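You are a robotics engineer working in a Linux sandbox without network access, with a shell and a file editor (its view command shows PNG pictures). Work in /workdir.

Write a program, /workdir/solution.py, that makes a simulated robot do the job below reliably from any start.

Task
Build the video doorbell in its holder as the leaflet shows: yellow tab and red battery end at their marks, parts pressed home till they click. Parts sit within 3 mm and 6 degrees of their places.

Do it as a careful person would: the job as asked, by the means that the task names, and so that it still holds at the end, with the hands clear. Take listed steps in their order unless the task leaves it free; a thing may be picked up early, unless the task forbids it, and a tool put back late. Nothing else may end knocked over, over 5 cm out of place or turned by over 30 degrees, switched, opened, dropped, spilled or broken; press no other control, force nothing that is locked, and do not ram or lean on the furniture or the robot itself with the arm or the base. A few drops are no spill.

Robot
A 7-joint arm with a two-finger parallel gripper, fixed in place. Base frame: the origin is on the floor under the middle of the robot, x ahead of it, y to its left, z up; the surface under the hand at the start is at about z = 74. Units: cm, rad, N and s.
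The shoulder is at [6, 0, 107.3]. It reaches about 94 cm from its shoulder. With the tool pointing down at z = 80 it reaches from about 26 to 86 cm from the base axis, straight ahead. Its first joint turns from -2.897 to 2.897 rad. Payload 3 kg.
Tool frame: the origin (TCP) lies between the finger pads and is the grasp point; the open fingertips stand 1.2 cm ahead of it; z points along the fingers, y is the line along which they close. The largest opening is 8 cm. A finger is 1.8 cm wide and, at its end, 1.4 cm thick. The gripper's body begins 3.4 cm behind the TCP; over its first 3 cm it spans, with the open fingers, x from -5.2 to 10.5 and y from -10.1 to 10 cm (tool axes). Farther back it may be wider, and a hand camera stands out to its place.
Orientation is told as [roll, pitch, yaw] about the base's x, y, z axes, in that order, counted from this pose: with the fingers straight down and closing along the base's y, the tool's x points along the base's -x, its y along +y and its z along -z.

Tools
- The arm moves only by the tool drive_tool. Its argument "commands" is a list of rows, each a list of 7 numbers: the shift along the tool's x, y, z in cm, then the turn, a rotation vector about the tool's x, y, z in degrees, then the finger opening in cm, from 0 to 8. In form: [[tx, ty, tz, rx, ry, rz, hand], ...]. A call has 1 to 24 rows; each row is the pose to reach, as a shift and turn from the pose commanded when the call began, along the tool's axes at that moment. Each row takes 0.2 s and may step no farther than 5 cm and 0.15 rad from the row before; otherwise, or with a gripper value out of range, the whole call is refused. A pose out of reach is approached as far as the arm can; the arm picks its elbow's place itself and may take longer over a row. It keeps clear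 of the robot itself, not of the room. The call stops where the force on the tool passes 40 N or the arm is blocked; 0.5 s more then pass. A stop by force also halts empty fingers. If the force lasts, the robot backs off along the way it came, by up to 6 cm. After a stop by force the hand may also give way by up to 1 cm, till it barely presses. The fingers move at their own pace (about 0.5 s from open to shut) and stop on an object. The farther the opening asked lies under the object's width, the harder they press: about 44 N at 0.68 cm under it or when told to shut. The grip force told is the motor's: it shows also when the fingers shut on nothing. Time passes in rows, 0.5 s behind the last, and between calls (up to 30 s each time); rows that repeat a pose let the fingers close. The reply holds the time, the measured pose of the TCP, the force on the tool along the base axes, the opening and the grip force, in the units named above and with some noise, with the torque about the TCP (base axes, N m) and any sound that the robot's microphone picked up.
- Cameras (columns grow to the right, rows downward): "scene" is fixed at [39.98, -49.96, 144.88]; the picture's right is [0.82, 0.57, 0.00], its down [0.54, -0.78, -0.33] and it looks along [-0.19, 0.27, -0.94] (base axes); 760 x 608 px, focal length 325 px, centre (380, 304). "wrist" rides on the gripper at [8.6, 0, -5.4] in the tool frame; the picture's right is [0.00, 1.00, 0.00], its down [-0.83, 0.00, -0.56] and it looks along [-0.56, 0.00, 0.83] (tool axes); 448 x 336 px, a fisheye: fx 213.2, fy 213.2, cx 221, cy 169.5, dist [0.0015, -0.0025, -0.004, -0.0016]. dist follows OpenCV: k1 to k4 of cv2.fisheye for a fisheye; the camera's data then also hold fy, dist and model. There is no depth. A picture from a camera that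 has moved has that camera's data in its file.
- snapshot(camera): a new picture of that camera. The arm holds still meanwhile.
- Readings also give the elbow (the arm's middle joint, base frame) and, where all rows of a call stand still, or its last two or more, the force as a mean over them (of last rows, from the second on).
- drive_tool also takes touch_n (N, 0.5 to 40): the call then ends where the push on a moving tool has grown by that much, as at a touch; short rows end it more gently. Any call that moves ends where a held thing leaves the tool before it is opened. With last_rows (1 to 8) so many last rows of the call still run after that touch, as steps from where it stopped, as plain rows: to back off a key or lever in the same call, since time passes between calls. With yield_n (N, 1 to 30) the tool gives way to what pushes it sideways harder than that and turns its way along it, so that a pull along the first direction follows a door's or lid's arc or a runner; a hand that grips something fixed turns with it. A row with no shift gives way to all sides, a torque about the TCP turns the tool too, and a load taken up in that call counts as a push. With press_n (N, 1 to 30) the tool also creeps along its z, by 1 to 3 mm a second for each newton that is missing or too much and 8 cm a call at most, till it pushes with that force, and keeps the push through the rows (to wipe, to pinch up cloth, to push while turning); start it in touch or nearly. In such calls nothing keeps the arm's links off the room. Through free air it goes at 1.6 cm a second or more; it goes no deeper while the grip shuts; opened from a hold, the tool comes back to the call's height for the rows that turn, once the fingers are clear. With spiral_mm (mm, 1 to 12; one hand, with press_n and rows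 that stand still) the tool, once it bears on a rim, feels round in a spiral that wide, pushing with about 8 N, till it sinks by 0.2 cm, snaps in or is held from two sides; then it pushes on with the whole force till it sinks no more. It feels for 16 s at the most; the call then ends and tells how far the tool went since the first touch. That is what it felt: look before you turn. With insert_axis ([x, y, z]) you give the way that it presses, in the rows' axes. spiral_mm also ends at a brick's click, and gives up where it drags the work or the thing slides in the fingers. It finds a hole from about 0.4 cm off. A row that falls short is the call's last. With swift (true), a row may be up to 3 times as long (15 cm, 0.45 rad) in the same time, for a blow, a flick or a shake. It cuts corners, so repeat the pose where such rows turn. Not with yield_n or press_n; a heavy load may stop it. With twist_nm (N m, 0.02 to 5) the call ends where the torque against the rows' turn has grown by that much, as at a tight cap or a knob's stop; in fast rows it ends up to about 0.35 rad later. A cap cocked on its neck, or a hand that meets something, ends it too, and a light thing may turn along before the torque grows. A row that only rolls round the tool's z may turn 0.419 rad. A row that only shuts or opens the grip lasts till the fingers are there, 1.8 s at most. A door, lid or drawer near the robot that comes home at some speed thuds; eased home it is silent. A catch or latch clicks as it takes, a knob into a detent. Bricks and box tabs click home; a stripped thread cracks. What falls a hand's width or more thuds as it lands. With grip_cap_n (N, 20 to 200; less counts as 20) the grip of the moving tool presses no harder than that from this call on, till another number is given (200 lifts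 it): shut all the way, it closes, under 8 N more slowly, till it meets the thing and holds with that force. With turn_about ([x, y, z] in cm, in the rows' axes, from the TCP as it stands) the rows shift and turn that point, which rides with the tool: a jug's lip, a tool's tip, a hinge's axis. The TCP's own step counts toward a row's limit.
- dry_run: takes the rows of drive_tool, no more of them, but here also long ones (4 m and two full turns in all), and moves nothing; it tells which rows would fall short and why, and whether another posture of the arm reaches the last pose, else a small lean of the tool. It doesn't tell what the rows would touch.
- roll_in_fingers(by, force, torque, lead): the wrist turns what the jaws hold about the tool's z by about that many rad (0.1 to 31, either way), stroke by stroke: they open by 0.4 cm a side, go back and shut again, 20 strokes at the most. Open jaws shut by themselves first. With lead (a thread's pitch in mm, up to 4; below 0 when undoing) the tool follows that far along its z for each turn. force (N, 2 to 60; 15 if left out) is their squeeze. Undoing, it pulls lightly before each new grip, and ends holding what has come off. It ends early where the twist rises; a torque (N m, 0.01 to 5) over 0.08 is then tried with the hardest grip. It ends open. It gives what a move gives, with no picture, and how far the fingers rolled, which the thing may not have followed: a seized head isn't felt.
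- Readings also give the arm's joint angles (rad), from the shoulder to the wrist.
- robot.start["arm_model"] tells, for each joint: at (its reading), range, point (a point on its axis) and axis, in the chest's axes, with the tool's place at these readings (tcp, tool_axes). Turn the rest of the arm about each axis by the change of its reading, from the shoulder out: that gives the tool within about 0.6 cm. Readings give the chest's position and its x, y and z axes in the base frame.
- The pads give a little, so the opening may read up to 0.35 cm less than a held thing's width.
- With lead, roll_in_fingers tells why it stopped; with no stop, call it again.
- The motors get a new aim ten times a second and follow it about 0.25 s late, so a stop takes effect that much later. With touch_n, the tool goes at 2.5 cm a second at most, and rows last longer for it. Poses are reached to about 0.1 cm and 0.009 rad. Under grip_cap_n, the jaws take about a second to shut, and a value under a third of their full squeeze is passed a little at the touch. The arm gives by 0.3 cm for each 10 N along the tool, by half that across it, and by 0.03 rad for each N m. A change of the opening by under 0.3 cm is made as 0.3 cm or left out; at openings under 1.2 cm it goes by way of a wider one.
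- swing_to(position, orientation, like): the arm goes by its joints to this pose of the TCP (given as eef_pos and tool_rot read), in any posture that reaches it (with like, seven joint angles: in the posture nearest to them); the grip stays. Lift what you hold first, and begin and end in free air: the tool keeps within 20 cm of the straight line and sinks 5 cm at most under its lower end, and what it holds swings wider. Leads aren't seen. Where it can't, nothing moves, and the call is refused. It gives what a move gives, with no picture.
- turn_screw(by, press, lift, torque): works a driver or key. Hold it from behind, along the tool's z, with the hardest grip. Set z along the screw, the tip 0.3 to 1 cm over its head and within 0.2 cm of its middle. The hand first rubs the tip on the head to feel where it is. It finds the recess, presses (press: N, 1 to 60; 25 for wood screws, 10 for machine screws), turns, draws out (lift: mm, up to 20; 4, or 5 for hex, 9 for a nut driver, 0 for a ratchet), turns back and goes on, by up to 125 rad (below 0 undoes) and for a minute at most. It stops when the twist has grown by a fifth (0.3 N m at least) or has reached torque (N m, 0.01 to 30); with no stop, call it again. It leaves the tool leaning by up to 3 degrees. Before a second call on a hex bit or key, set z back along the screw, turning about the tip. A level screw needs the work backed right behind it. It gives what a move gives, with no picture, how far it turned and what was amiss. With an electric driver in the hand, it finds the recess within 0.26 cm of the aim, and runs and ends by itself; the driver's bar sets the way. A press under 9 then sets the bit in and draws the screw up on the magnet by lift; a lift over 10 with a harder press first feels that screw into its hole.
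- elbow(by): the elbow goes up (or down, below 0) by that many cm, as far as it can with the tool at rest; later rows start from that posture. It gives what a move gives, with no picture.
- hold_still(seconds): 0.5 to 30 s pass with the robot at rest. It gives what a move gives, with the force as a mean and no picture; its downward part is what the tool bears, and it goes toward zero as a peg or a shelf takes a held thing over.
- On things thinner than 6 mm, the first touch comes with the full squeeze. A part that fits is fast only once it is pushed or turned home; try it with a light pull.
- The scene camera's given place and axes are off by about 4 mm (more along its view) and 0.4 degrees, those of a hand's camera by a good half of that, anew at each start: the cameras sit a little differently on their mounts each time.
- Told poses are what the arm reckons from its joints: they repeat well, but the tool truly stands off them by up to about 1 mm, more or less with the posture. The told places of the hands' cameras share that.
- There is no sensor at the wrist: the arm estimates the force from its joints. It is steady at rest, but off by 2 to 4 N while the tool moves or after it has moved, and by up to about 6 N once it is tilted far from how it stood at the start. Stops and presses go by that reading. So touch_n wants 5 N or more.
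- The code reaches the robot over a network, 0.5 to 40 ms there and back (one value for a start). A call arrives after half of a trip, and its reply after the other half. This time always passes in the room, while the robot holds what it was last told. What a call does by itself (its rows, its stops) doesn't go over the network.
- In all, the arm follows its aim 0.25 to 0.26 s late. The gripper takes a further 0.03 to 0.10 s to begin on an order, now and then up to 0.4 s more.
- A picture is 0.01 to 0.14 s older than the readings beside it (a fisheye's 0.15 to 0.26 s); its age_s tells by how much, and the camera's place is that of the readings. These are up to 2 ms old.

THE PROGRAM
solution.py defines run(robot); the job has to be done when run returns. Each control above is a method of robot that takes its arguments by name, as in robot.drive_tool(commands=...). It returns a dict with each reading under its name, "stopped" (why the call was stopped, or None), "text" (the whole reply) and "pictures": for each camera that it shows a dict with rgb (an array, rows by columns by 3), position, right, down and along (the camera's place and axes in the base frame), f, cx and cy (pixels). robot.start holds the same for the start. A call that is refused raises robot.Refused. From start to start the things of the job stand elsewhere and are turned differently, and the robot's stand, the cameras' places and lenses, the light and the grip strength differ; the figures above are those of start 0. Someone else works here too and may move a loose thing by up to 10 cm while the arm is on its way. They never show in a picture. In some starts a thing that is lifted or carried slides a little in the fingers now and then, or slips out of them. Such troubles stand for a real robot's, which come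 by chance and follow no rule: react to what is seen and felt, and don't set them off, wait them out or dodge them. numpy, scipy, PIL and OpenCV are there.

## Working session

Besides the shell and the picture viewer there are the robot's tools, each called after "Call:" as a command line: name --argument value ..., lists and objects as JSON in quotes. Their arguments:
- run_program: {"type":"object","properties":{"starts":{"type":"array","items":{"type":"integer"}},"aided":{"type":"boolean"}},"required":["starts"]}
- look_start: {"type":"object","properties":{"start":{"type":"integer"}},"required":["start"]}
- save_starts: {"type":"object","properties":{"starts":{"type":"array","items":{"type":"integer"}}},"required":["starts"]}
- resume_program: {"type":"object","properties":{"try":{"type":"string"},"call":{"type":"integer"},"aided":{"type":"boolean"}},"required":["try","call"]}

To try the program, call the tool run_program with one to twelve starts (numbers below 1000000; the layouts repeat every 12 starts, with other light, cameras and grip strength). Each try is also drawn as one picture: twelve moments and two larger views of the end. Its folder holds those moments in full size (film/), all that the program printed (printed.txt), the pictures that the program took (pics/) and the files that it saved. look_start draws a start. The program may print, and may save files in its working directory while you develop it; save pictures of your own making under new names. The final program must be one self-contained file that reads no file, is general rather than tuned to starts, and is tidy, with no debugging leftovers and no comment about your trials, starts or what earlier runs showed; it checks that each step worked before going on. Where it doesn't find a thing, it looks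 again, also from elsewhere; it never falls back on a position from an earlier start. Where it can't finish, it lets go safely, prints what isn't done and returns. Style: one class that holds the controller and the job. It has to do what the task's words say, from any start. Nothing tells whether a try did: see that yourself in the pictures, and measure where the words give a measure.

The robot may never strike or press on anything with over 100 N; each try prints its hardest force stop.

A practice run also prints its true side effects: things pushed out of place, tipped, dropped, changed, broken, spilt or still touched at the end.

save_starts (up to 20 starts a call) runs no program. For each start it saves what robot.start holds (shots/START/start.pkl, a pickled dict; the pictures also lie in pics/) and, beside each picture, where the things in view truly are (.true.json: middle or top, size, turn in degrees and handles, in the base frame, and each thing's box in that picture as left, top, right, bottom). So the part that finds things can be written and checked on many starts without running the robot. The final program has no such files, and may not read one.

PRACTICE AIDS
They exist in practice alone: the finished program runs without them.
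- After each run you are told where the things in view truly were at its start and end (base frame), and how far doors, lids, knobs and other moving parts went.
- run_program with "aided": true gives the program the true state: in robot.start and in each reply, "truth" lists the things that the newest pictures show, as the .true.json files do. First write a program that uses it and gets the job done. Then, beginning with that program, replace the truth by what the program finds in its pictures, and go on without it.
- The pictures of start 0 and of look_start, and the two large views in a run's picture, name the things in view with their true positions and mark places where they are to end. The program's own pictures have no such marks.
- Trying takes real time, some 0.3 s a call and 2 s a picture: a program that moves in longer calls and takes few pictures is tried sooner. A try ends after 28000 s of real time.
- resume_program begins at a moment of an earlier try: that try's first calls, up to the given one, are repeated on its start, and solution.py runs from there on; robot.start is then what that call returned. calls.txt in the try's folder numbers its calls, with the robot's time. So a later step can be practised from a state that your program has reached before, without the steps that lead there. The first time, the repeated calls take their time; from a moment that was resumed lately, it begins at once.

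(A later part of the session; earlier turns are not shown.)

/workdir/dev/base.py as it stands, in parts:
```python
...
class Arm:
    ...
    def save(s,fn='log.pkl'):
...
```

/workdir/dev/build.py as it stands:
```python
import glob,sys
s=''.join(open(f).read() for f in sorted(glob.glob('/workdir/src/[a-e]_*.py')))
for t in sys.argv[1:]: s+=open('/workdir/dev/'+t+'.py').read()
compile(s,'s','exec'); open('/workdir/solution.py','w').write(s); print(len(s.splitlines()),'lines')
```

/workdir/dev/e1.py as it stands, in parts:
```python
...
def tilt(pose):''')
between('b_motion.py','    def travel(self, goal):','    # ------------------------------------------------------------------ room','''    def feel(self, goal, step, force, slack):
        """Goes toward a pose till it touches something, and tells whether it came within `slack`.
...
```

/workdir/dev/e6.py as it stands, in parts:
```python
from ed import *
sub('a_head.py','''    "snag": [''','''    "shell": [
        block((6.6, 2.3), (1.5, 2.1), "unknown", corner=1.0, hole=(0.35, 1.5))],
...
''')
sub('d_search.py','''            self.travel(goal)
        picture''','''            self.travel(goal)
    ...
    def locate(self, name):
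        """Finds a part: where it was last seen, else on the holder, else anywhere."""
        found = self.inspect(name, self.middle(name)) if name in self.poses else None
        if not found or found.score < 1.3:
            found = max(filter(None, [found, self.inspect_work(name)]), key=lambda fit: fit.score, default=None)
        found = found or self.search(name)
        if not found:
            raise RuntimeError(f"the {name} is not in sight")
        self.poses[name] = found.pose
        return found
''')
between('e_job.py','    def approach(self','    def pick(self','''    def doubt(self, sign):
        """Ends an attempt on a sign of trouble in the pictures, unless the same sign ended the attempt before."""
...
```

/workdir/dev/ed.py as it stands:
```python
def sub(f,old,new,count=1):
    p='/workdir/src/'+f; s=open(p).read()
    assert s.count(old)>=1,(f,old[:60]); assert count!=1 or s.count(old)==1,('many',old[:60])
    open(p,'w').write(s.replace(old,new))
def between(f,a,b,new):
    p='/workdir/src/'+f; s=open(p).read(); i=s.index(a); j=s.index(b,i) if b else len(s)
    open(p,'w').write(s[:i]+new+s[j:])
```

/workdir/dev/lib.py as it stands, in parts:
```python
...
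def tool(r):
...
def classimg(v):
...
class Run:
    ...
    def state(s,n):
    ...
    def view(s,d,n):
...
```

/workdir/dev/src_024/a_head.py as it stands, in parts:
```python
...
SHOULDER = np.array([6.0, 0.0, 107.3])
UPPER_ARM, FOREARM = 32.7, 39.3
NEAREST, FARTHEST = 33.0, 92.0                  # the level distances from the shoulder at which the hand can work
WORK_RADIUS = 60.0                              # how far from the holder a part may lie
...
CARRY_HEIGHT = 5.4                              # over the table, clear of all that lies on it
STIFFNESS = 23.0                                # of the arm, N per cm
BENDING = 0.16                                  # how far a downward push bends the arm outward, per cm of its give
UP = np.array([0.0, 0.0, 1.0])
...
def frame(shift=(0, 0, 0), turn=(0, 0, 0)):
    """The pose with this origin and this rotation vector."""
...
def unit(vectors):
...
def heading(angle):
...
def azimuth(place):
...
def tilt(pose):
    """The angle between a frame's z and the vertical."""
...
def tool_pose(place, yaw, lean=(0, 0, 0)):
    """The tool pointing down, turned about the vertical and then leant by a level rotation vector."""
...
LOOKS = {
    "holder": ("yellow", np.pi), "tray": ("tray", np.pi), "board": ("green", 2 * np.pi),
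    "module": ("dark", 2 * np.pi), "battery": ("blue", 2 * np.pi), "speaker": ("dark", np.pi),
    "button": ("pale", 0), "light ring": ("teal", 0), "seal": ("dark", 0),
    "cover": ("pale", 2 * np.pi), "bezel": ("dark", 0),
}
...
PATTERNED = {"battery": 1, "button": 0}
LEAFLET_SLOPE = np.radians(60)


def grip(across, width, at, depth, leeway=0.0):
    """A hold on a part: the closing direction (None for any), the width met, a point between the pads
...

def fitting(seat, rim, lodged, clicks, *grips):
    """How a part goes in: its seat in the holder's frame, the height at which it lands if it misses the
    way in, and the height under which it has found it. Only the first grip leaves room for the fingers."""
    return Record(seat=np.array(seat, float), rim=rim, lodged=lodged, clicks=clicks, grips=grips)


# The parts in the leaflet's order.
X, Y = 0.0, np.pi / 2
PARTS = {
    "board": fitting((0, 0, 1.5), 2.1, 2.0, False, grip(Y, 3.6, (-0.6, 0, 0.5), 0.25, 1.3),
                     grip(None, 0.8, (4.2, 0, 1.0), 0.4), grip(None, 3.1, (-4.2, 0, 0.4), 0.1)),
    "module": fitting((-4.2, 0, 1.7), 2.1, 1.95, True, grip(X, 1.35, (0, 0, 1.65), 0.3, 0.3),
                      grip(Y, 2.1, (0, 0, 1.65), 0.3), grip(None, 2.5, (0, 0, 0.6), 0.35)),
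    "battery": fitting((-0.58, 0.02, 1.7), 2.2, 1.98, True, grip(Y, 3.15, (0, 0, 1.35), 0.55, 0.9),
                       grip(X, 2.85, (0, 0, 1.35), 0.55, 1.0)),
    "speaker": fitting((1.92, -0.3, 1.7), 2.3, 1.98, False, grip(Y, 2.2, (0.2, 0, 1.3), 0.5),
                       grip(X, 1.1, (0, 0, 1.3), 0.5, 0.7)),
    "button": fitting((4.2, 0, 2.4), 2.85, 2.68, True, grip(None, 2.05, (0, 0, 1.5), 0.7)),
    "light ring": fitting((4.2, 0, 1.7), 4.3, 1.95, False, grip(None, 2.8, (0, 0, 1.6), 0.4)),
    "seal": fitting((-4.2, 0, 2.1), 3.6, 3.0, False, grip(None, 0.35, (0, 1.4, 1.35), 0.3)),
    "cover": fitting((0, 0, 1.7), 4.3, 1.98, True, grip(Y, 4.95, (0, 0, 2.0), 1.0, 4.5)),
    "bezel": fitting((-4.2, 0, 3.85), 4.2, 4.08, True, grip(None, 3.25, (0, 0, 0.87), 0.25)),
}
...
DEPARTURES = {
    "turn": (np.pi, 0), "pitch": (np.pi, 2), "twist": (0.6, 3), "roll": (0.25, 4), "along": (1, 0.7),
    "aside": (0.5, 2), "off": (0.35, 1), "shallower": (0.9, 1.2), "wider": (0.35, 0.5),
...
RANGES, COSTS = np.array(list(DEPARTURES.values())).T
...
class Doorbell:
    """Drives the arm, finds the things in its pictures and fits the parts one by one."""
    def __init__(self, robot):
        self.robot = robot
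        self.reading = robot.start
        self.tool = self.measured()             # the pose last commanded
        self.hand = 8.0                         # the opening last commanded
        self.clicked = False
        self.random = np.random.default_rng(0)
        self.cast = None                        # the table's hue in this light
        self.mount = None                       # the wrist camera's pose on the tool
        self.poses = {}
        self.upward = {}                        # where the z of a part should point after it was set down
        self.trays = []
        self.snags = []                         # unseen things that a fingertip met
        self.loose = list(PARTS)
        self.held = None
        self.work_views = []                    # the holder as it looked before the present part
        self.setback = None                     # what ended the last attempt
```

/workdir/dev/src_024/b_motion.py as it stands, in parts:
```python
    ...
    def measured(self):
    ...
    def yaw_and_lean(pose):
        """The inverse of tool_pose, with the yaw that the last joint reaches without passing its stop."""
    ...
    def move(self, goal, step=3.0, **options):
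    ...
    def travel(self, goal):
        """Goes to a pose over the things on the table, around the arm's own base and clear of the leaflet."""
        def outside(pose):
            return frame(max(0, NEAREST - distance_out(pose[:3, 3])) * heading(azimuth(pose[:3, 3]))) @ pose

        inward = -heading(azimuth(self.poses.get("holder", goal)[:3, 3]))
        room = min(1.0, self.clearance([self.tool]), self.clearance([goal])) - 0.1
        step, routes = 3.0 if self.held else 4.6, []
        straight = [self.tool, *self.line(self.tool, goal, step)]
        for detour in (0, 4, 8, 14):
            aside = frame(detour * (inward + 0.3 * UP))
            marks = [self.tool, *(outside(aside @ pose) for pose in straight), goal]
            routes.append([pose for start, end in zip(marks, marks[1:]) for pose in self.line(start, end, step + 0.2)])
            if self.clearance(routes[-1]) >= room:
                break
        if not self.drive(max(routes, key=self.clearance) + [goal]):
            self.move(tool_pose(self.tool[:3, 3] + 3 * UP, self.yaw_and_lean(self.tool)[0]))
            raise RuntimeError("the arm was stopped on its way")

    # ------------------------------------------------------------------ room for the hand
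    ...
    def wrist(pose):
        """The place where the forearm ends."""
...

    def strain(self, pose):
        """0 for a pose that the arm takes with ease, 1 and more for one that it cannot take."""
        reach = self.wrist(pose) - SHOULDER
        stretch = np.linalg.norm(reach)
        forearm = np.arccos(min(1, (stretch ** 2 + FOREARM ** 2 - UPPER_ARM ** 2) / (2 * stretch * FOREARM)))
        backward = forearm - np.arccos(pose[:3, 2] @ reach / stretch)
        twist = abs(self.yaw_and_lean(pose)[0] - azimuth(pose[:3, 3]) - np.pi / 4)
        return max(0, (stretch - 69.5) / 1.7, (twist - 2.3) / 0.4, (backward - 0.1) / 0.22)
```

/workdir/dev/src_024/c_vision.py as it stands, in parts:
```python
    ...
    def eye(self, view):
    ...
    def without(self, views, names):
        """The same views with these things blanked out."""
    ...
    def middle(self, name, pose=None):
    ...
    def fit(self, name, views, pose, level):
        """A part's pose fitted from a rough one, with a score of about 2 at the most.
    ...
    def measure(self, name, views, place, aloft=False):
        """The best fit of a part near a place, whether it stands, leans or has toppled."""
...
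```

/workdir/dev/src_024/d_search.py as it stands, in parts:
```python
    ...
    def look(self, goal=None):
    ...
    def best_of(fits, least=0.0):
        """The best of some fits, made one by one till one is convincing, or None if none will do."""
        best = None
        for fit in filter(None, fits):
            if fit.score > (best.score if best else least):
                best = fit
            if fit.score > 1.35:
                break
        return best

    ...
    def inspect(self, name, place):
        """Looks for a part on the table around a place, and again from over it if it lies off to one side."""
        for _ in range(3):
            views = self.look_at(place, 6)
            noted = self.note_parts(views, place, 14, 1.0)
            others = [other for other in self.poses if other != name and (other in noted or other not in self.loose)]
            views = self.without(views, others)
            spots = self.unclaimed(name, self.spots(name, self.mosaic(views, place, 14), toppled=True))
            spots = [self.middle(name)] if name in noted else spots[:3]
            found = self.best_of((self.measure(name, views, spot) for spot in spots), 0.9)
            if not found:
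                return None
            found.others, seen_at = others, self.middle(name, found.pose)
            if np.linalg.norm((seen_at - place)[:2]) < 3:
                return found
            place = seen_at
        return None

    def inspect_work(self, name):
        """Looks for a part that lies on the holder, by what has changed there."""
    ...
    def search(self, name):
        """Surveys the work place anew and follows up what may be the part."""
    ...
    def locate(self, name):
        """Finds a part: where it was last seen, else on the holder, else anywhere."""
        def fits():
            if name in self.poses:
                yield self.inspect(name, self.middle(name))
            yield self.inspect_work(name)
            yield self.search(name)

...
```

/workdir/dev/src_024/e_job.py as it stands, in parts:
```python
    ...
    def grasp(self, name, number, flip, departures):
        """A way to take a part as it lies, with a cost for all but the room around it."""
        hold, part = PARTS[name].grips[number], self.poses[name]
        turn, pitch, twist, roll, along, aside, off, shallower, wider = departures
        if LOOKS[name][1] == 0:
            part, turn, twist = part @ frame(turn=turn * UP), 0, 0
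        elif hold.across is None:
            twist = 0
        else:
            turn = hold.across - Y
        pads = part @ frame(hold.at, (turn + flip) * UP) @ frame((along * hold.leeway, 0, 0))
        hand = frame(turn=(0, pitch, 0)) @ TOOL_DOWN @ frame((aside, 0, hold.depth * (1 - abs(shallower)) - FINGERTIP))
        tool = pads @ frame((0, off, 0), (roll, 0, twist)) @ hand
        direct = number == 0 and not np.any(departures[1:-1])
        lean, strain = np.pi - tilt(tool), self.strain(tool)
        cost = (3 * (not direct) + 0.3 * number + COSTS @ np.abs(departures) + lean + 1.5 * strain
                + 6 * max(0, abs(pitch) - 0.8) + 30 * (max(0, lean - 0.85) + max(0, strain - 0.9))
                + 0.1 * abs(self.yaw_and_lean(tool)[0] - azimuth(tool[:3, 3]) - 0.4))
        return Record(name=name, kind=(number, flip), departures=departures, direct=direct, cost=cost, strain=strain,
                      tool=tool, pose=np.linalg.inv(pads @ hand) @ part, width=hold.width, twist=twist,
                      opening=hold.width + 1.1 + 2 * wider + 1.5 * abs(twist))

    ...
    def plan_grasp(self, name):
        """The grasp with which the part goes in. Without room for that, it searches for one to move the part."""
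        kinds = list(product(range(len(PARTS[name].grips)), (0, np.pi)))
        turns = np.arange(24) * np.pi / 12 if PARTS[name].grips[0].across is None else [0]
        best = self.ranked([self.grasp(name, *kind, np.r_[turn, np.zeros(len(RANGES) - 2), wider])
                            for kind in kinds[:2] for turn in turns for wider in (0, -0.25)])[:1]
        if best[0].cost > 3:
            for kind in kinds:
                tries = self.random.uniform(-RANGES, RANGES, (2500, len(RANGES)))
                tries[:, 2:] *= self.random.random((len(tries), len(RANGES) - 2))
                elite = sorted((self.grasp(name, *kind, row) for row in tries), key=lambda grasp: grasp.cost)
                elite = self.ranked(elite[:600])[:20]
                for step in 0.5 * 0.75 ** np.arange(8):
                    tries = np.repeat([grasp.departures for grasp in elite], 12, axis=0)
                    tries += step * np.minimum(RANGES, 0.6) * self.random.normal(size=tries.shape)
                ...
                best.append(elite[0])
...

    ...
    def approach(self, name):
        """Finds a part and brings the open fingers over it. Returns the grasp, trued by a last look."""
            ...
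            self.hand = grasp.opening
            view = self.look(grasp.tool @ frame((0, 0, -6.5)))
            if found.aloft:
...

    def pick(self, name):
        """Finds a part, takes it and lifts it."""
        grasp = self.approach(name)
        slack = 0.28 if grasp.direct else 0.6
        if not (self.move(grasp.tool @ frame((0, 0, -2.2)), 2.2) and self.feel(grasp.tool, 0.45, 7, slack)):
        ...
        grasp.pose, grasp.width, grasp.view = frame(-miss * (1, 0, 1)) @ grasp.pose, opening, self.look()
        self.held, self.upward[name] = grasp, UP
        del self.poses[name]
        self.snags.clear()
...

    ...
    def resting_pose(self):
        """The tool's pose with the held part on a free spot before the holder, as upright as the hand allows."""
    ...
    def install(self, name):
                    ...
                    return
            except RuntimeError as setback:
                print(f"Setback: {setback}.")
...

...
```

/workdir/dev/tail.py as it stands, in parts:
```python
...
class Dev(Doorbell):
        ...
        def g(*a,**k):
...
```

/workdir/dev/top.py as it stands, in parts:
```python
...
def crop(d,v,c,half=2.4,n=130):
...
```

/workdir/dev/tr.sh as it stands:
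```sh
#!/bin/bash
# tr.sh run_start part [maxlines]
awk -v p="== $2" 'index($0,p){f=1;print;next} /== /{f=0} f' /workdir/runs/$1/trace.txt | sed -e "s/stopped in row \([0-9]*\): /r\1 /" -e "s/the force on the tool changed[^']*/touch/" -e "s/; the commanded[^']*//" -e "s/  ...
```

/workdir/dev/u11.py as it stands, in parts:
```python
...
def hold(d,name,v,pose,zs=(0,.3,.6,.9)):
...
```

```bash
cd /workdir/dev; export OMP_NUM_THREADS=1 OPENBLAS_NUM_THREADS=1
python - <<'E'
from ed import *
between('b_motion.py','    def strain(self, pose):',None,'''    def strain(self, pose):
        """0 for a pose that the arm takes with ease, 1 and more for one that it cannot take.

        The arm may be too short, its last joint may meet a stop, or its wrist may flip over, as it
        does when the tool leans aside while it points along the forearm.
        """
        reach, pointing = self.wrist(pose) - SHOULDER, pose[:3, 2]
        stretch, side = np.linalg.norm(reach), unit(np.cross(UP, reach))
        forearm = np.arccos(min(1, (stretch ** 2 + FOREARM ** 2 - UPPER_ARM ** 2) / (2 * stretch * FOREARM)))
        bend = np.arctan2(pointing @ np.cross(side, reach), pointing @ reach) - forearm - FOREARM_KINK
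        least_bend = min(4 * abs(pointing @ side) - 0.5, 0.3 * abs(pointing @ side))
        twist = abs(self.yaw_and_lean(pose)[0] - azimuth(pose[:3, 3]) - np.pi / 4)
        return max(0, (stretch - 69.5) / 1.7, (twist - 2.3) / 0.4, 1 + (least_bend - bend) / 0.15)
''')
sub('a_head.py','UPPER_ARM, FOREARM = 32.7, 39.3\n','UPPER_ARM, FOREARM, FOREARM_KINK = 32.7, 39.3, 0.215\n')
sub('a_head.py','STIFFNESS =','HOVER = 6.5                                     # how far before a grasp the hand takes its last look\nSTIFFNESS =')
sub('b_motion.py','''            self.move(tool_pose(self.tool[:3, 3] + 3 * UP, self.yaw_and_lean(self.tool)[0]))
            raise RuntimeError("the arm was stopped on its way")
''','''            self.unwind()
            raise RuntimeError("the arm was stopped on its way")

    def unwind(self):
        """Raises the hand upright, and swings a wrist that has flipped back to its usual posture."""
        self.move(tool_pose(self.tool[:3, 3] + 4 * UP, self.yaw_and_lean(self.tool)[0]))
        if abs(self.reading["joint angles"][4]) > 1.5:
            angle = azimuth(self.tool[:3, 3])
            self.reading = self.robot.swing_to(position=(SHOULDER + 48 * heading(angle)).tolist(),
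                                               orientation=[0, 0, angle], like=[angle, 0, 0, 2.2, 0, 1, 0])
            self.tool = self.measured()
''')
# end-face grips
sub('a_head.py','''def fitting(seat, rim, lodged, clicks, *grips):
    """How a part goes in: its seat in the holder's frame, the height at which it lands if it misses the
    way in, and the height under which it has found it. Only the first grip leaves room for the fingers."""
''','''def endwise(height, at=(0, 0)):
    """A hold on a toppled part by its top and its underside."""
    return grip(Z, height, (*at, height / 2), 0.3)


def fitting(seat, rim, lodged, clicks, *grips):
    """How a part goes in: its seat in the holder's frame, the height at which it lands if it misses the
    way in, and the height under which it has found it. Only the first grip leaves room for the fingers."""
''')
sub('a_head.py','def endwise(height, at=(0, 0)):','def endwise(height):')
sub('a_head.py','(*at, height / 2), 0.3)','(0, 0, height / 2), 0.3)')
sub('a_head.py','X, Y = 0.0, np.pi / 2\n','')
sub('a_head.py','LEAFLET_SLOPE = np.radians(60)\n','''LEAFLET_SLOPE = np.radians(60)
# The turns that bring the fingers' line of closing along each axis of a part.
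X, Y, Z = frame(turn=(0, 0, -np.pi / 2)), np.eye(4), frame(turn=(np.pi / 2, 0, 0))
''')
sub('a_head.py','grip(None, 2.5, (0, 0, 0.6), 0.35)),','grip(None, 2.5, (0, 0, 0.6), 0.35), endwise(1.92)),')
sub('a_head.py','grip(X, 2.85, (0, 0, 1.35), 0.55, 1.0)),','grip(X, 2.85, (0, 0, 1.35), 0.55, 1.0), endwise(1.67)),')
sub('a_head.py','grip(X, 1.1, (0, 0, 1.3), 0.5, 0.7)),','grip(X, 1.1, (0, 0, 1.3), 0.5, 0.7), endwise(1.6)),')
sub('a_head.py','(0, 0, 1.5), 0.7)),','(0, 0, 1.5), 0.7), endwise(1.9)),')
sub('a_head.py','(0, 0, 1.6), 0.4)),','(0, 0, 1.6), 0.4), endwise(2.43)),')
sub('a_head.py','(0, 1.4, 1.35), 0.3)),','(0, 1.4, 1.35), 0.3), endwise(1.63)),')
sub('a_head.py','(0, 0, 0.87), 0.25)),','(0, 0, 0.87), 0.25), endwise(1.08)),')
between('e_job.py','        if LOOKS[name][1] == 0:','        hand = frame(turn=(0, pitch, 0))','''        axes = hold.across
        if hold.across is None:
            axes, twist = frame(turn=turn * UP), 0
        if LOOKS[name][1] == 0 and hold.across is None:
            part, axes = part @ axes, Y
        pads = part @ frame(hold.at) @ axes @ frame(turn=flip * UP) @ frame((along * hold.leeway, 0, 0))
''')
between('e_job.py','        lean, strain = np.pi - tilt(tool)','        return Record(name=name, kind','''        lean, strain = np.pi - tilt(tool), max(self.strain(tool), self.strain(tool @ frame((0, 0, -HOVER))))
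        askew = 16 if hold.across is Z else 2 * abs(pitch) + 6 * max(0, abs(pitch) - 0.8)
        cost = (3 * (not direct) + 0.3 * number + COSTS @ np.abs(departures) + askew + lean + 1.5 * strain
                + 30 * (max(0, lean - 0.85) + max(0, strain - 0.9))
                + 0.1 * abs(self.yaw_and_lean(tool)[0] - azimuth(tool[:3, 3]) - 0.4))
''')
sub('a_head.py','"pitch": (np.pi, 2)','"pitch": (np.pi, 0)')
sub('e_job.py','self.look(grasp.tool @ frame((0, 0, -6.5)))','self.look(grasp.tool @ frame((0, 0, -HOVER)))')
sub('e_job.py','''        kinds = list(product(range(len(PARTS[name].grips)), (0, np.pi)))
''','''        toppled = 0.6 < tilt(self.poses[name]) < 2.5
        kinds = [(number, flip) for number, hold in enumerate(PARTS[name].grips) for flip in (0, np.pi)
                 if toppled or hold.across is not Z]
''')
# thorough search only after failed picks
between('d_search.py','        def fits():','        if not found:\n            raise RuntimeError(f"the {name} is not in sight")','''        found = self.inspect(name, self.middle(name)) if name in self.poses else None
        if not found or found.score < CONVINCING:
            found = self.best_of([found, self.inspect_work(name)])
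        if not found or found.score < (CONVINCING if self.tries > 2 else PLAUSIBLE):
            found = self.best_of([found, self.search(name)])
''')
sub('d_search.py','if fit.score > 1.35:','if fit.score > CONVINCING:')
sub('d_search.py','for spot in spots), 0.9)','for spot in spots), PLAUSIBLE)')
sub('a_head.py','LEAFLET_SLOPE =','PLAUSIBLE, CONVINCING = 0.9, 1.35               # scores of a fit to the pictures\nLEAFLET_SLOPE =')
sub('a_head.py','''        self.setback = None ''','''        self.tries = 0                          # to pick a part, since the fingers last held one
        self.setback = None ''')
sub('e_job.py','''        grasp = self.approach(name)
''','''        self.tries += 1
        grasp = self.approach(name)
''')
sub('e_job.py','        self.held, self.upward[name] = grasp, UP\n','        self.held, self.upward[name], self.tries = grasp, UP, 0\n')
E
sed -n 1,32p ../src/e_job.py
cat > u26.py <<'E'
from lib import *
def info(d,g):
    h=g.tool@frame((0,0,-HOVER))
    return f'kind {g.kind[0]} direct {g.direct} cost {g.cost:.1f} lean {180-np.degrees(tilt(g.tool)):.0f} pitch {180-np.degrees(tilt(g.pose)):.0f} strain {g.strain:.1f} room {g.room:.2f} dep {np.round(g.departures,2)}'
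for run,name,tag,k in (('025_start97','speaker','inspect',-1),('025_start103','module','pick',2),('025_start105','light ring','pick',4),('025_start105','light ring','pick',2),('024_start84','seal','pick',0),('024_start84','battery','pick',0),('024_start84','speaker','pick',0),('024_start88','board','pick',0)):
    R=Run(run); x=[x for x in R.shots if x['name']==name and x['tag']==tag][k]; d=R.state(x['n'])
    if tag=='inspect':
        S=[x for x in R.shots if x['name']==name and x['tag']==tag][-2:]; d.upward={}
        d.poses[name]=d.measure(name,[R.view(d,s['n']) for s in S],np.array([64.4,-12.3,75])).pose
    t=time.time()
    try: g=d.plan_grasp(name)
    except RuntimeError as e: print(run,name,e); continue
    print(run,name,'tilt %.0f'%np.degrees(tilt(d.poses[name])),info(d,g),'%.0fs'%(time.time()-t))
    if not g.direct:
        d.held=g; d.tool=g.tool; d.poses.pop(name); r=d.resting_pose(); print('   rest tilt %.0f strain %.1f'%(np.degrees(tilt(r@g.pose)),d.strain(r)))
E
python u26.py
```

```text
    # ------------------------------------------------------------------ taking and setting down

    def grasp(self, name, number, flip, departures):
        """A way to take a part as it lies, with a cost for all but the room around it."""
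        hold, part = PARTS[name].grips[number], self.poses[name]
        turn, pitch, twist, roll, along, aside, off, shallower, wider = departures
        axes = hold.across
        if hold.across is None:
            axes, twist = frame(turn=turn * UP), 0
        if LOOKS[name][1] == 0 and hold.across is None:
            part, axes = part @ axes, Y
        pads = part @ frame(hold.at) @ axes @ frame(turn=flip * UP) @ frame((along * hold.leeway, 0, 0))
        hand = frame(turn=(0, pitch, 0)) @ TOOL_DOWN @ frame((aside, 0, hold.depth * (1 - abs(shallower)) - FINGERTIP))
        tool = pads @ frame((0, off, 0), (roll, 0, twist)) @ hand
        direct = number == 0 and not np.any(departures[1:-1])
        lean, strain = np.pi - tilt(tool), max(self.strain(tool), self.strain(tool @ frame((0, 0, -HOVER))))
        askew = 16 if hold.across is Z else 2 * abs(pitch) + 6 * max(0, abs(pitch) - 0.8)
        cost = (3 * (not direct) + 0.3 * number + COSTS @ np.abs(departures) + askew + lean + 1.5 * strain
                + 30 * (max(0, lean - 0.85) + max(0, strain - 0.9))
                + 0.1 * abs(self.yaw_and_lean(tool)[0] - azimuth(tool[:3, 3]) - 0.4))
        return Record(name=name, kind=(number, flip), departures=departures, direct=direct, cost=cost, strain=strain,
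                      tool=tool, pose=np.linalg.inv(pads @ hand) @ part, width=hold.width, twist=twist,
                      opening=hold.width + 1.1 + 2 * wider + 1.5 * abs(twist))

    def ranked(self, grasps):
        """Grasps by their whole cost, which counts the room that they leave on the way in."""
        openings = [grasp.opening for grasp in grasps]
        rooms = [self.rooms([grasp.tool @ frame((0, 0, -back)) for grasp in grasps], openings) for back in (0, 1.2)]
        for grasp, room in zip(grasps, np.min(rooms, axis=0)):
            grasp.room = room
            grasp.cost += 10 * max(0, 0.3 - room) + 30 * max(0, 0.12 - room)
025_start97 speaker tilt 90 kind 2 direct False cost 20.0 lean 1 pitch 90 strain 0.0 room 0.28 dep [ 2.59 -1.55 -0.   -0.   -0.01  0.01 -0.01 -0.01  0.01] 17s
   rest tilt 84 strain 0.0Traceback (most recent call last):
  File "/workdir/dev/u26.py", line 6, in <module>
    R=Run(run); x=[x for x in R.shots if x['name']==name and x['tag']==tag][k]; d=R.state(x['n'])
                  ~~~~~~~~~~~~~~~~~~~~~~~~~~~~~~~~~~~~~~~~~~~~~~~~~~~~~~~~~^^^
IndexError: list index out of range
```

```bash
cd /workdir/dev; export OMP_NUM_THREADS=1 OPENBLAS_NUM_THREADS=1
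python - <<'E'
from ed import *
between('e_job.py','        axes = hold.across\n','        pads = part @','''        if hold.across is not None:
            axes = hold.across
        elif LOOKS[name][1]:
            axes, twist = frame(turn=turn * UP), 0
        else:
            part, axes, twist = part @ frame(turn=turn * UP), Y, 0
''')
E
sed -i "s/('025_start103','module','pick',2)/('025_start103','module','inspect_work',-1)/; s/if tag=='inspect':/if tag=='inspect_work':\n        from u22 import work\n        d,V,B,t=work(R,name,1); it=iter(V); d.work_views=B; d.look=lambda g: next(it); d.poses[name]=d.inspect_work(name).pose\n    if tag=='inspect':/; s/('025_start97','speaker','inspect',-1),//" u26.py; python u26.py
```

```text
025_start103 module tilt 90 kind 1 direct False cost 8.4 lean 34 pitch 56 strain 0.0 room 0.30 dep [ 1.89  0.97 -0.03 -0.03  0.03 -0.5   0.05  0.03  0.01] 25s
   rest tilt 1 strain 0.0
025_start105 light ring tilt 0 kind 0 direct True cost 0.0 lean 0 pitch 0 strain 0.0 room 0.52 dep [4.71 0.   0.   0.   0.   0.   0.   0.   0.  ] 0s
025_start105 light ring tilt 90 kind 0 direct False cost 8.0 lean 26 pitch 64 strain 0.0 room 0.34 dep [-1.62  1.11  0.02 -0.02 -0.14  0.01  0.04 -0.02 -0.04] 11s
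   rest tilt 9 strain 0.0
024_start84 seal tilt 0 kind 0 direct True cost 1.0 lean 0 pitch 0 strain 0.0 room 0.20 dep [0. 0. 0. 0. 0. 0. 0. 0. 0.] 0s
024_start84 battery tilt 0 kind 0 direct True cost 0.1 lean 0 pitch 0 strain 0.0 room 0.53 dep [0. 0. 0. 0. 0. 0. 0. 0. 0.] 0s
024_start84 speaker tilt 0 kind 1 direct False cost 3.8 lean 2 pitch 1 strain 0.0 room 0.29 dep [-2.32 -0.02 -0.01  0.03 -0.02 -0.03 -0.02 -0.03  0.01] 10s
   rest tilt 0 strain 0.0
024_start88 board tilt 0 kind 1 direct False cost 4.5 lean 11 pitch 11 strain 0.0 room 0.31 dep [-3.01 -0.19 -0.    0.03 -0.13  0.01 -0.02 -0.26 -0.01] 15s
   rest tilt 0 strain 0.0
```

```bash
cd /workdir/dev; sed -n 445,449p ../runs/025_start105/calls.txt | cut -c1-150; cat > unw.py <<'E'

def run(robot):
    d=Doorbell(robot); print(d.reading['joint angles'],d.reading['eef_pos'])
    try: d.travel(tool_pose((50,15,84.5),0.3))
    except RuntimeError as e: print(e)
    print(d.reading['joint angles'],d.reading['eef_pos'],d.reading['stopped'],d.reading['time'])
    d.travel(tool_pose((50,15,84.5),0.3)); print(d.reading['joint angles'],d.reading['eef_pos'])
E
python build.py unw
```

```text
445 950.6 s drive_tool
446 955.1 s drive_tool
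447 955.8 s drive_tool
448 957.0 s drive_tool
449 957.9 s drive_tool
1372 lines
```

Call:
resume_program --try "025_start105" --call 445 --aided true

```text
start 105: the program ran to its end; ended at 963 s after 4 calls; force stops 0; side effects: none; picture: runs/026_start105/film.png
truly, at the start (base frame, cm): doorbell board middle [54.9, 21.2, 76.4], turned -142.0 degrees; speaker middle [66.9, 34.5, 75.6], turned 118.0 degrees; light ring middle [82.7, -19.3, 75.2], turned -83.0 degrees; lens seal middle [51.0, -6.7, 74.8], turned 133.0 degrees; doorbell module middle [49.8, 11.8, 75.0], turned -129.0 degrees; battery middle [63.3, 40.2, 75.6], turned -43.0 degrees; bell button middle [59.5, -7.3, 75.3], turned -70.0 degrees; doorbell cover middle [54.6, -25.2, 76.0], turned -38.0 degrees; lens bezel middle [72.0, 8.6, 74.5], turned -177.0 degrees; kit tray middle [63.1, 30.9, 74.8], turned -104.0 degrees
truly, at the end (base frame, cm): doorbell board middle [60.7, 3.0, 76.2], turned -90.0 degrees; speaker middle [60.4, 1.2, 76.5], turned -90.0 degrees; light ring middle [48.6, 4.0, 75.2], turned -50.0 degrees; lens seal middle [51.0, -6.7, 74.8], turned 133.0 degrees; doorbell module middle [60.8, 7.2, 76.7], turned -89.0 degrees; battery middle [60.7, 3.6, 76.6], turned -90.0 degrees; bell button middle [60.7, -1.2, 77.3], turned -124.0 degrees; doorbell cover middle [54.6, -25.2, 76.0], turned -38.0 degrees; lens bezel middle [72.0, 8.6, 74.5], turned -177.0 degrees; doorbell shell middle [60.8, 3.0, 75.4], turned -90.0 degrees; kit tray middle [63.0, 30.8, 74.8], turned -104.0 degrees; leaflet middle [88.4, 13.7, 87.3], turned -91.0 degrees; kit tray middle [57.2, -24.3, 74.8], turned -71.0 degrees
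[1.302, 0.953, -0.588, 2.206, 2.262, -0.569, -3.566] [47.21, 6.09, 80.81]
the arm was stopped on its way
[0.251, -0.204, 0.024, 2.293, 0.003, 1.049, -0.003] [52.17, 13.06, 107.3] None 961.1
[0.272, 0.192, 0.054, 2.519, -0.024, 0.431, 0.047] [49.92, 15.0, 84.57]
```

```bash
cd /workdir/dev; python - <<'E'
from ed import *
sub('e_job.py','            except RuntimeError as setback:','            except (RuntimeError, self.robot.Refused) as setback:')
E
python build.py tail stress
```

```text
1479 lines
```

Call:
run_program --starts '[108,110,111,112,114,118]' --aided true

```text
start 108: the program ran to its end; ended at 1315 s after 671 calls; force stops 0; side effects: none; picture: runs/027_start108/film.png
truly, at the start (base frame, cm): doorbell board middle [67.6, -28.5, 76.4], turned 134.0 degrees; speaker middle [55.1, -41.5, 75.6], turned -153.0 degrees; light ring middle [9.6, -70.4, 76.0], turned -91.0 degrees; lens seal middle [35.7, -39.2, 74.8], turned 79.0 degrees; doorbell module middle [26.6, -37.8, 75.0], turned 155.0 degrees; battery middle [27.2, -30.5, 74.8], turned 112.0 degrees; bell button middle [33.2, -57.6, 75.3], turned -71.0 degrees; doorbell cover middle [17.6, -63.1, 76.0], turned -137.0 degrees; lens bezel middle [68.3, -39.5, 74.5], turned -95.0 degrees; doorbell shell middle [38.1, -47.9, 75.4], turned -135.0 degrees; kit tray middle [14.2, -61.5, 74.8], turned -134.0 degrees; kit tray middle [55.4, -30.6, 74.8], turned -135.0 degrees
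truly, at the end (base frame, cm): light ring middle [35.1, -50.9, 76.9], turned 9.0 degrees; bell button middle [35.1, -50.9, 77.3], turned -24.0 degrees; doorbell cover middle [38.1, -48.0, 76.9], turned -135.0 degrees; lens bezel middle [41.1, -45.0, 78.4], turned -139.0 degrees; doorbell shell middle [38.1, -48.0, 75.4], turned -135.0 degrees; leaflet middle [55.0, -69.4, 87.3], turned -125.0 degrees; kit tray middle [55.4, -30.6, 74.8], turned -135.0 degrees; kit tray middle [14.2, -61.5, 74.8], turned -134.0 degrees
Setback: dropped.
Setback: the fingers did not close on the module as planned.
Setback: dropped.
Setback: dropped.
Setback: dropped.
Setback: dropped.
Setback: dropped.
Setback: dropped.
Setback: dropped.
Setback: the cover is not where it was.
Setback: dropped.
The doorbell is built.

start 110: the program ran to its end; ended at 625 s after 364 calls; force stops 1, the hardest at 40 N; side effects: none; picture: runs/027_start110/film.png
truly, at the start (base frame, cm): doorbell board middle [60.7, 27.6, 74.7], turned 6.0 degrees; speaker middle [76.4, -3.0, 74.8], turned -131.0 degrees; light ring middle [68.4, -24.9, 75.2], turned 160.0 degrees; lens seal middle [75.5, -8.2, 74.8], turned -121.0 degrees; doorbell module middle [77.7, -20.0, 75.0], turned -105.0 degrees; battery middle [51.8, 10.4, 74.8], turned -19.0 degrees; bell button middle [57.8, -41.7, 75.7], turned 152.0 degrees; doorbell cover middle [54.1, -12.7, 75.2], turned 113.0 degrees; lens bezel middle [38.6, 9.7, 74.5], turned -150.0 degrees; kit tray middle [52.5, -36.1, 74.8], turned -98.0 degrees; doorbell shell middle [65.8, -12.0, 75.4], turned -90.0 degrees
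truly, at the end (base frame, cm): light ring middle [65.8, -16.3, 76.9], turned -111.0 degrees; bell button middle [65.8, -16.3, 77.3], turned -105.0 degrees; doorbell cover middle [65.8, -12.0, 76.9], turned -90.0 degrees; lens bezel middle [65.8, -7.8, 78.4], turned 168.0 degrees; doorbell shell middle [65.8, -12.0, 75.4], turned -90.0 degrees; kit tray middle [65.8, 12.5, 74.8], turned -90.0 degrees; leaflet middle [91.8, -8.3, 87.3], turned -90.0 degrees; kit tray middle [52.5, -36.1, 74.8], turned -98.0 degrees
Setback: dropped.
Setback: dropped.
Setback: the bezel is not where it was.
The doorbell is built.

start 111: the program ran to its end; ended at 1299 s after 659 calls; force stops 0; side effects: none; picture: runs/027_start111/film.png
truly, at the start (base frame, cm): doorbell board middle [19.9, 70.0, 76.0], turned -141.0 degrees; speaker middle [38.7, 76.5, 74.8], turned 131.0 degrees; light ring middle [68.2, 20.6, 76.0], turned -154.0 degrees; lens seal middle [43.3, 35.9, 74.8], turned 38.0 degrees; doorbell module middle [37.2, 41.5, 75.0], turned 138.0 degrees; battery middle [55.9, 60.8, 74.8], turned -66.0 degrees; bell button middle [34.0, 44.7, 74.9], turned -133.0 degrees; doorbell cover middle [68.5, 32.5, 76.0], turned -68.0 degrees; lens bezel middle [17.3, 40.0, 74.5], turned -162.0 degrees; kit tray middle [65.8, 29.9, 74.8], turned -65.0 degrees
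truly, at the end (base frame, cm): light ring middle [47.3, 45.6, 76.9], turned -26.0 degrees; bell button middle [47.3, 45.6, 77.3], turned -84.0 degrees; doorbell cover middle [44.4, 48.6, 76.9], turned -45.0 degrees; lens bezel middle [41.4, 51.6, 78.4], turned 137.0 degrees; doorbell shell middle [44.4, 48.6, 75.4], turned -45.0 degrees; kit tray middle [27.1, 65.9, 74.8], turned -45.0 degrees; leaflet middle [69.9, 65.9, 87.3], turned -46.0 degrees; kit tray middle [65.8, 29.9, 74.8], turned -65.0 degrees
Setback: dropped.
Setback: the module slipped out of the fingers.
Setback: dropped.
Setback: dropped.
Setback: dropped.
Setback: dropped.
The doorbell is built.

start 112: the program ran to its end; ended at 2263 s after 1032 calls; force stops 0; side effects: none; picture: runs/027_start112/film.png
truly, at the start (base frame, cm): doorbell board middle [72.8, 50.5, 76.4], turned 174.0 degrees; speaker middle [62.2, 18.7, 74.8], turned -48.0 degrees; light ring middle [84.7, -17.1, 75.2], turned -129.0 degrees; lens seal middle [47.7, -20.3, 74.8], turned -66.0 degrees; doorbell module middle [82.8, 13.4, 75.0], turned 44.0 degrees; battery middle [65.0, 34.9, 75.6], turned -96.0 degrees; bell button middle [79.6, 18.0, 74.9], turned 9.0 degrees; doorbell cover middle [74.2, -11.8, 76.0], turned -93.0 degrees; lens bezel middle [60.3, 23.6, 74.5], turned 168.0 degrees; kit tray middle [64.6, 40.7, 74.8], turned -89.0 degrees; doorbell shell middle [70.8, 13.0, 75.4], turned -90.0 degrees
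truly, at the end (base frame, cm): doorbell board middle [65.3, 12.4, 75.9], turned -89.0 degrees; speaker middle [65.3, 10.9, 74.8], turned -89.0 degrees; light ring middle [65.1, 8.1, 75.5], turned -160.0 degrees; lens seal middle [62.5, 15.6, 75.5], turned 87.0 degrees; doorbell module middle [63.3, 15.6, 75.3], turned 170.0 degrees; battery middle [65.1, 13.0, 75.4], turned -89.0 degrees; doorbell cover middle [50.5, 7.9, 75.2], turned -79.0 degrees; lens bezel middle [60.3, 23.6, 74.5], turned 168.0 degrees; doorbell shell middle [70.8, 13.0, 75.4], turned -90.0 degrees; kit tray middle [70.5, -13.0, 74.8], turned -90.0 degrees; kit tray middle [64.6, 40.7, 74.8], turned -89.0 degrees
Setback: dropped.
Setback: dropped.
Setback: dropped.
Setback: dropped.
Setback: the seal is not in sight.
Setback: dropped.
Setback: the cover did not go home.
Setback: the cover did not go home.
Setback: the cover did not go home.
Setback: the cover did not go home.
Setback: the cover did not go home.
Setback: the cover did not go home.
Setback: the cover did not go home.
Setback: the cover did not go home.
Setback: the cover did not go home.
Setback: the cover did not go home.
Setback: the cover did not go home.
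Setback: the cover did not go home.
Setback: the cover did not go home.
Stopped: the cover would not go in. Not fitted: cover, bezel.

start 114: the program ran to its end; ended at 1082 s after 591 calls; force stops 0; side effects: none; picture: runs/027_start114/film.png
truly, at the start (base frame, cm): doorbell board middle [49.6, 53.0, 75.2], turned -13.0 degrees; speaker middle [22.1, 47.5, 74.8], turned 33.0 degrees; light ring middle [64.9, 3.6, 75.2], turned 142.0 degrees; lens seal middle [61.4, 49.0, 74.8], turned -149.0 degrees; doorbell module middle [34.3, 63.2, 75.8], turned 162.0 degrees; battery middle [21.1, 70.1, 75.6], turned 67.0 degrees; bell button middle [74.5, 25.4, 75.7], turned 150.0 degrees; doorbell cover middle [63.7, 23.0, 76.0], turned 120.0 degrees; lens bezel middle [40.7, 35.7, 74.5], turned 140.0 degrees; kit tray middle [63.7, 27.5, 74.8], turned -48.0 degrees
truly, at the end (base frame, cm): light ring middle [50.9, 42.2, 76.9], turned -15.0 degrees; bell button middle [51.0, 42.2, 77.3], turned 102.0 degrees; doorbell cover middle [47.9, 45.1, 76.9], turned -45.0 degrees; lens bezel middle [44.9, 48.1, 78.4], turned 121.0 degrees; doorbell shell middle [47.9, 45.1, 75.4], turned -45.0 degrees; leaflet middle [62.3, 68.4, 87.3], turned -48.0 degrees; kit tray middle [63.8, 27.3, 74.8], turned -48.0 degrees; kit tray middle [27.4, 66.2, 74.8], turned -43.0 degrees
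Setback: dropped.
Setback: dropped.
Setback: dropped.
Setback: dropped.
Setback: dropped.
Setback: dropped.
The doorbell is built.

start 118: the program ran to its end; ended at 2359 s after 1223 calls; force stops 0; side effects: none; picture: runs/027_start118/film.png
truly, at the start (base frame, cm): doorbell board middle [18.4, 55.1, 75.6], turned 160.0 degrees; speaker middle [39.2, 51.1, 74.8], turned 170.0 degrees; light ring middle [37.8, 41.7, 75.2], turned -76.0 degrees; lens seal middle [46.8, 31.9, 74.8], turned -21.0 degrees; doorbell module middle [51.8, 61.2, 75.0], turned 158.0 degrees; battery middle [24.7, 82.9, 74.8], turned 83.0 degrees; bell button middle [55.0, 47.0, 74.9], turned -171.0 degrees; doorbell cover middle [69.9, 32.9, 76.0], turned -48.0 degrees; lens bezel middle [31.3, 52.8, 75.3], turned -8.0 degrees; doorbell shell middle [47.9, 45.1, 75.4], turned -45.0 degrees; kit tray middle [68.2, 29.5, 74.8], turned -45.0 degrees; kit tray middle [30.6, 62.4, 74.8], turned -45.0 degrees
truly, at the end (base frame, cm): doorbell board middle [47.9, 45.2, 76.2], turned -45.0 degrees; speaker middle [49.0, 43.7, 76.5], turned -44.0 degrees; light ring middle [63.5, 52.9, 75.5], turned -121.0 degrees; lens seal middle [46.8, 31.9, 74.8], turned -21.0 degrees; doorbell module middle [44.9, 48.1, 76.7], turned -42.0 degrees; battery middle [47.5, 45.6, 76.6], turned -44.0 degrees; bell button middle [50.9, 42.2, 77.3], turned -32.0 degrees; doorbell cover middle [69.9, 32.9, 76.0], turned -48.0 degrees; lens bezel middle [31.3, 52.7, 75.3], turned -8.0 degrees; leaflet middle [72.8, 59.6, 87.3], turned -47.0 degrees; kit tray middle [68.2, 29.5, 74.8], turned -45.0 degrees; doorbell shell middle [47.9, 45.2, 75.4], turned -45.0 degrees;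 kit tray middle [30.6, 62.4, 74.8], turned -45.0 degrees
Setback: dropped.
Setback: dropped.
Setback: the fingers did not close on the module as planned.
Setback: dropped.
Setback: dropped.
Setback: dropped.
Setback: the button is not where it was.
Setback: dropped.
Setback: the light ring is not in sight.
Setback: the light ring is not in sight.
Setback: the light ring is not in sight.
Setback: the light ring is not in sight.
Setback: the light ring is not in sight.
Setback: the light ring is not in sight.
Setback: the light ring is not in sight.
Setback: the light ring is not in sight.
Setback: the light ring is not in sight.
Setback: the light ring is not in sight.
Setback: the light ring is not in sight.
Setback: the light ring is not in sight.
Setback: the light ring is not in sight.
Stopped: the light ring would not go in. Not fitted: light ring, seal, cover, bezel.
```

```bash
cd /workdir/dev; export OMP_NUM_THREADS=1 OPENBLAS_NUM_THREADS=1; python sm.py 027 | cut -c1-300; ./tr.sh 027_start112 cover 34 | cut -c1-170; echo; ./tr.sh 027_start118 "light ring" 26 | cut -c1-170; grep -B3 -A3 "passed its limit" ../runs/027_start110/trace.txt | cut -c1-170
python - <<'E'
from up import *
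R=Run('027_start118'); S=[x for x in R.shots if x['name']=='light ring' and x['tag']=='inspect']; c=np.array([63.5,52.9,75.5])
S=sorted(S,key=lambda x:np.linalg.norm(x['tool'][:2,3]-c[:2]))[:2]; ims=[]
for x in S:
    d=R.state(x['n']); v=R.view(d,x['n']); ims+=[crop(d,v,c,9,250)]; w=d.without([v],['leaflet'])[0]; w.raw=classimg(w); ims.append(crop(d,w,c,9,250)); print([t for t in x['truth'] if t['name']=='light ring'])
R=Run('027_start112'); S=[x for x in R.shots if x['name']=='cover']; k=[i for i,x in enumerate(S) if x['tag']=='inspect_work'][0]
for x in (S[k],S[k+2],S[k+3],S[k+5]):
    d=R.state(x['n']); v=R.view(d,x['n']); ims.append(cv2.resize(gam(v.raw[:,56:392],.7),(250,250))); print(x['n'],x['tag'])
Image.fromarray(np.vstack([np.hstack(ims[:4]),np.hstack(ims[4:])])).save('/workdir/v/a.png')
E
```

```text
027_start108 1314.8s boa:Dv!X WDD mod:D!close Dv!X WDDp bat:Dv!X nDp spe:nDv!X Ds but:Dv!X w<90>nDp lig:Dv!X <180>n<90>nD sea:Dv!X <164>n<175>D cov:Dv!X <38>W<38>n!moved <38>wnDp bez:Dv!X WDDp
027_start110 625.1s boa:nD mod:Dv!X Dp bat:Dp spe:nDs but:Dp lig:D sea:D cov:Dp bez:Dv!X n!moved WnDp
027_start111 1298.7s boa:?Dv!X WDD mod:?#D!slip Dsp bat:nDv!X <180>n<90>nDp spe:wnDv!X W<98>n<172>n<180>n<180>n<90>nD(0.80)s but:Dp lig:Dv!X <90>n<180>n<90>nD sea:D cov:Dp bez:Dv!X WnDp
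027_start112 2262.9s boa:nD mod:wnDv!X WDDp bat:Dp spe:Dv!X W<37>nD but:Dp lig:nDv!X WDD sea:Dv!X w?!sight W<163>n<180>D cov:Dv!X <180>Dss!home <180>Dss!home <180>Dss!home <180>wDssPOP!home <180>Dss!home <180>Dspsp!home <180>wDspsp!home <180>Dspsp!home <180>Dspsp!home <180>wDspsp!home <180>Dspsp!hom
027_start114 1082.0s boa:nD mod:Dv!X WDDp bat:Dv!X <39>nDp spe:Dv!X <180>n<90>nD but:nDv!X <156>wn<90>nDp lig:Dv!X <90>nD sea:D cov:Dp bez:Dv!X WnDp
027_start118 2358.5s boa:nDv!X WDD mod:Dv!X W?D!close WDDsp bat:nDv!X <90>n<180>n<90>nDs spe:nDv!X <180>n<90>nDs but:Dv!X <180>n<180>n!moved <180>?n<90>nD(0.74)p lig:Dv!X w?!sight w?!sight w?!sight w?!sight w?!sight w?!sight w?!sight w?!sight w?!sight w?!sight w?!sight w?!sight w?!sight 
537 969.0 == cover
541 973.3 inspect [ 74.2 -11.8] score 2.12 level True z 0.76 tilt 0 [err -0.0 0.0 -0.0 y-1 true tilt 0]
548 986.6 pick direct True cost 0.1 lean 0 pitch 0 strain 0.0 room 0.53 kind 0 [err -0.0 0.0 -0.0 y-1 true tilt 0] o 4.91
549 989.6 DROP [ 1. -2.4 4. ]
550 991.3 !! insert dropped
560 1003.7 inspect [68.4 12. ] score 1.54 level True z 0.05 tilt 0 [err 0.0 0.0 0.1 y180 true tilt 180]
562 1009.0 rival score 1.54 level True tilt 0
567 1017.8 pick direct True cost 0.1 lean 0 pitch 0 strain 0.0 room 0.53 kind 0 [err 0.0 0.0 0.1 y180 true tilt 180] o 4.91
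570 1024.0 steady 1.00
573 1028.6 call insert {'touch_n': 6} ['r9 touch'] F [-1. -1. 1.] z 6.40 o 4.91 
573 1028.6 at h 4.19 xy 0.05 0.15 F 1
574 1045.7 call insert {'press_n': 10, 'spiral_mm': 4} [] F [ 2. -12. 10.] z 6.22 o 4.91 
574 1045.7 at h 4.01 xy -0.29 -0.01 F 10
575 1046.8 at h 4.01 xy -0.30 -0.01 F 6
579 1053.1 call insert {'touch_n': 6} ['r8 touch'] F [-2. -3. 1.] z 6.32 o 4.91 
579 1053.1 at h 4.11 xy -0.01 -0.00 F 1
580 1070.2 call insert {'press_n': 10, 'spiral_mm': 4} [] F [9. 8. 6.] z 6.29 o 4.91 
580 1070.2 at h 4.08 xy 0.15 0.04 F 6
581 1071.3 at h 4.15 xy 0.26 -0.07 F 6
582 1073.1 !! insert the cover did not go home
586 1081.0 call put_down {'touch_n': 5} ['r13 touch'] F [-2. -2. 0.] z 2.47 o 4.91 
589 1084.9 put_down tilt 0 lowest 0.24
593 1090.4 inspect [49.8 10.9] score 1.48 level True z 0.08 tilt 0 [err 0.0 -0.0 0.1 y0 true tilt 180]
595 1095.5 rival score 1.48 level True tilt 0
600 1104.3 pick direct True cost 0.1 lean 0 pitch 0 strain 0.0 room 0.53 kind 0 [err 0.0 -0.0 0.1 y0 true tilt 180] o 4.91
603 1111.0 steady 1.00
606 1115.9 call insert {'touch_n': 6} ['r11 touch'] F [-1. -1. 1.] z 6.01 o 4.91 
606 1115.9 at h 3.84 xy -0.01 0.07 F 1
607 1133.0 call insert {'press_n': 10, 'spiral_mm': 4} [] F [-2. -1. 4.] z 6.01 o 4.91 
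607 1133.0 at h 3.84 xy -0.21 -0.02 F 4
608 1134.1 at h 3.84 xy -0.21 -0.03 F 4
612 1140.6 call insert {'touch_n': 6} ['r10 touch'] F [-1. -1. 0.] z 6.00 o 4.91 
612 1140.6 at h 3.83 xy 0.03 0.04 F 0
613 1157.7 call insert {'press_n': 10, 'spiral_mm': 4} [] F [ 0. -1. 6.] z 6.01 o 4.91 

561 1295.1 == light ring
565 1298.6 inspect [37.8 41.8] score 1.67 level True z -0.00 tilt 0 [err 0.0 0.0 0.0 y0 true tilt 0]
567 1304.0 rival score 1.69 level True tilt 0
572 1315.5 pick direct True cost 0.0 lean 0 pitch 0 strain 0.0 room 0.52 kind 0 [err 0.0 0.0 0.0 y0 true tilt 0] o 2.83
573 1319.4 DROP [-2.3 2.3 4. ]
574 1321.2 !! insert dropped
580 1329.1 inspect [50.9 45.4] None
584 1332.5 inspect_work None
594 1345.1 elbow 0.33 
609 1365.5 inspect [63.1 52.8] None
613 1371.3 inspect [-7.1 40.8] None
618 1390.1 elbow -0.661 
619 1390.1 inspect [43.3 -9.6] None
623 1406.1 inspect [62.3 52.1] None
623 1406.1 pick o 8.0
623 1406.1 !! pick the light ring is not in sight
629 1414.2 inspect [63.1 52.8] None
633 1418.2 inspect_work None
657 1448.3 inspect [63.1 52.7] None
659 1453.0 elbow -0.691 
662 1455.6 elbow -0.827 
663 1455.6 inspect [40.6 -4.9] None
667 1471.0 elbow 0.815 
668 1471.0 inspect [-7.1 36.8] None
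670 1473.3 elbow 0.745 
673 1475.8 elbow 0.695 
321 551.8  inspect [67.  -3.9] None
325 557.4  inspect_work score 0.95 z 3.38 tilt 15 [err 0.2 0.2 -0.8 y0 true tilt 0]
332 576.2  pick direct False cost 4.5 lean 12 pitch 11 strain 0.0 room 0.32 kind 0 [err 0.2 0.2 -0.8 y0 true tilt 0] o 3.14
336 583.9    call put_down {'touch_n': 5} ['stopped in row 14: the force on the tool passed its limit at 40 N (the readings are from a'] F [-0.  2.  1.] z 1.35 o 3.14 
339 588.4  put_down tilt 0 lowest -0.15
343 592.7  inspect [54.  -9.6] score 1.82 level True z 0.01 tilt 0 [err 0.0 0.0 0.1 y0 true tilt 0]
350 602.4  pick direct True cost 0.0 lean 0 pitch 0 strain 0.0 room 0.54 kind 0 [err 0.0 0.0 0.1 y0 true tilt 0] o 3.26
[{'name': 'light ring', 'centre': [63.5, 52.9, 75.5], 'size': [2.9, 2.9, 2.4], 'yaw': -121.0, 'tilt': 90, 'foot_top_z': [73.6, 77.4]}]
[{'name': 'light ring', 'centre': [63.5, 52.9, 75.5], 'size': [2.9, 2.9, 2.4], 'yaw': -121.0, 'tilt': 90, 'foot_top_z': [73.6, 77.4]}]
661 inspect_work
665 pick
667 pick
673 pick
```

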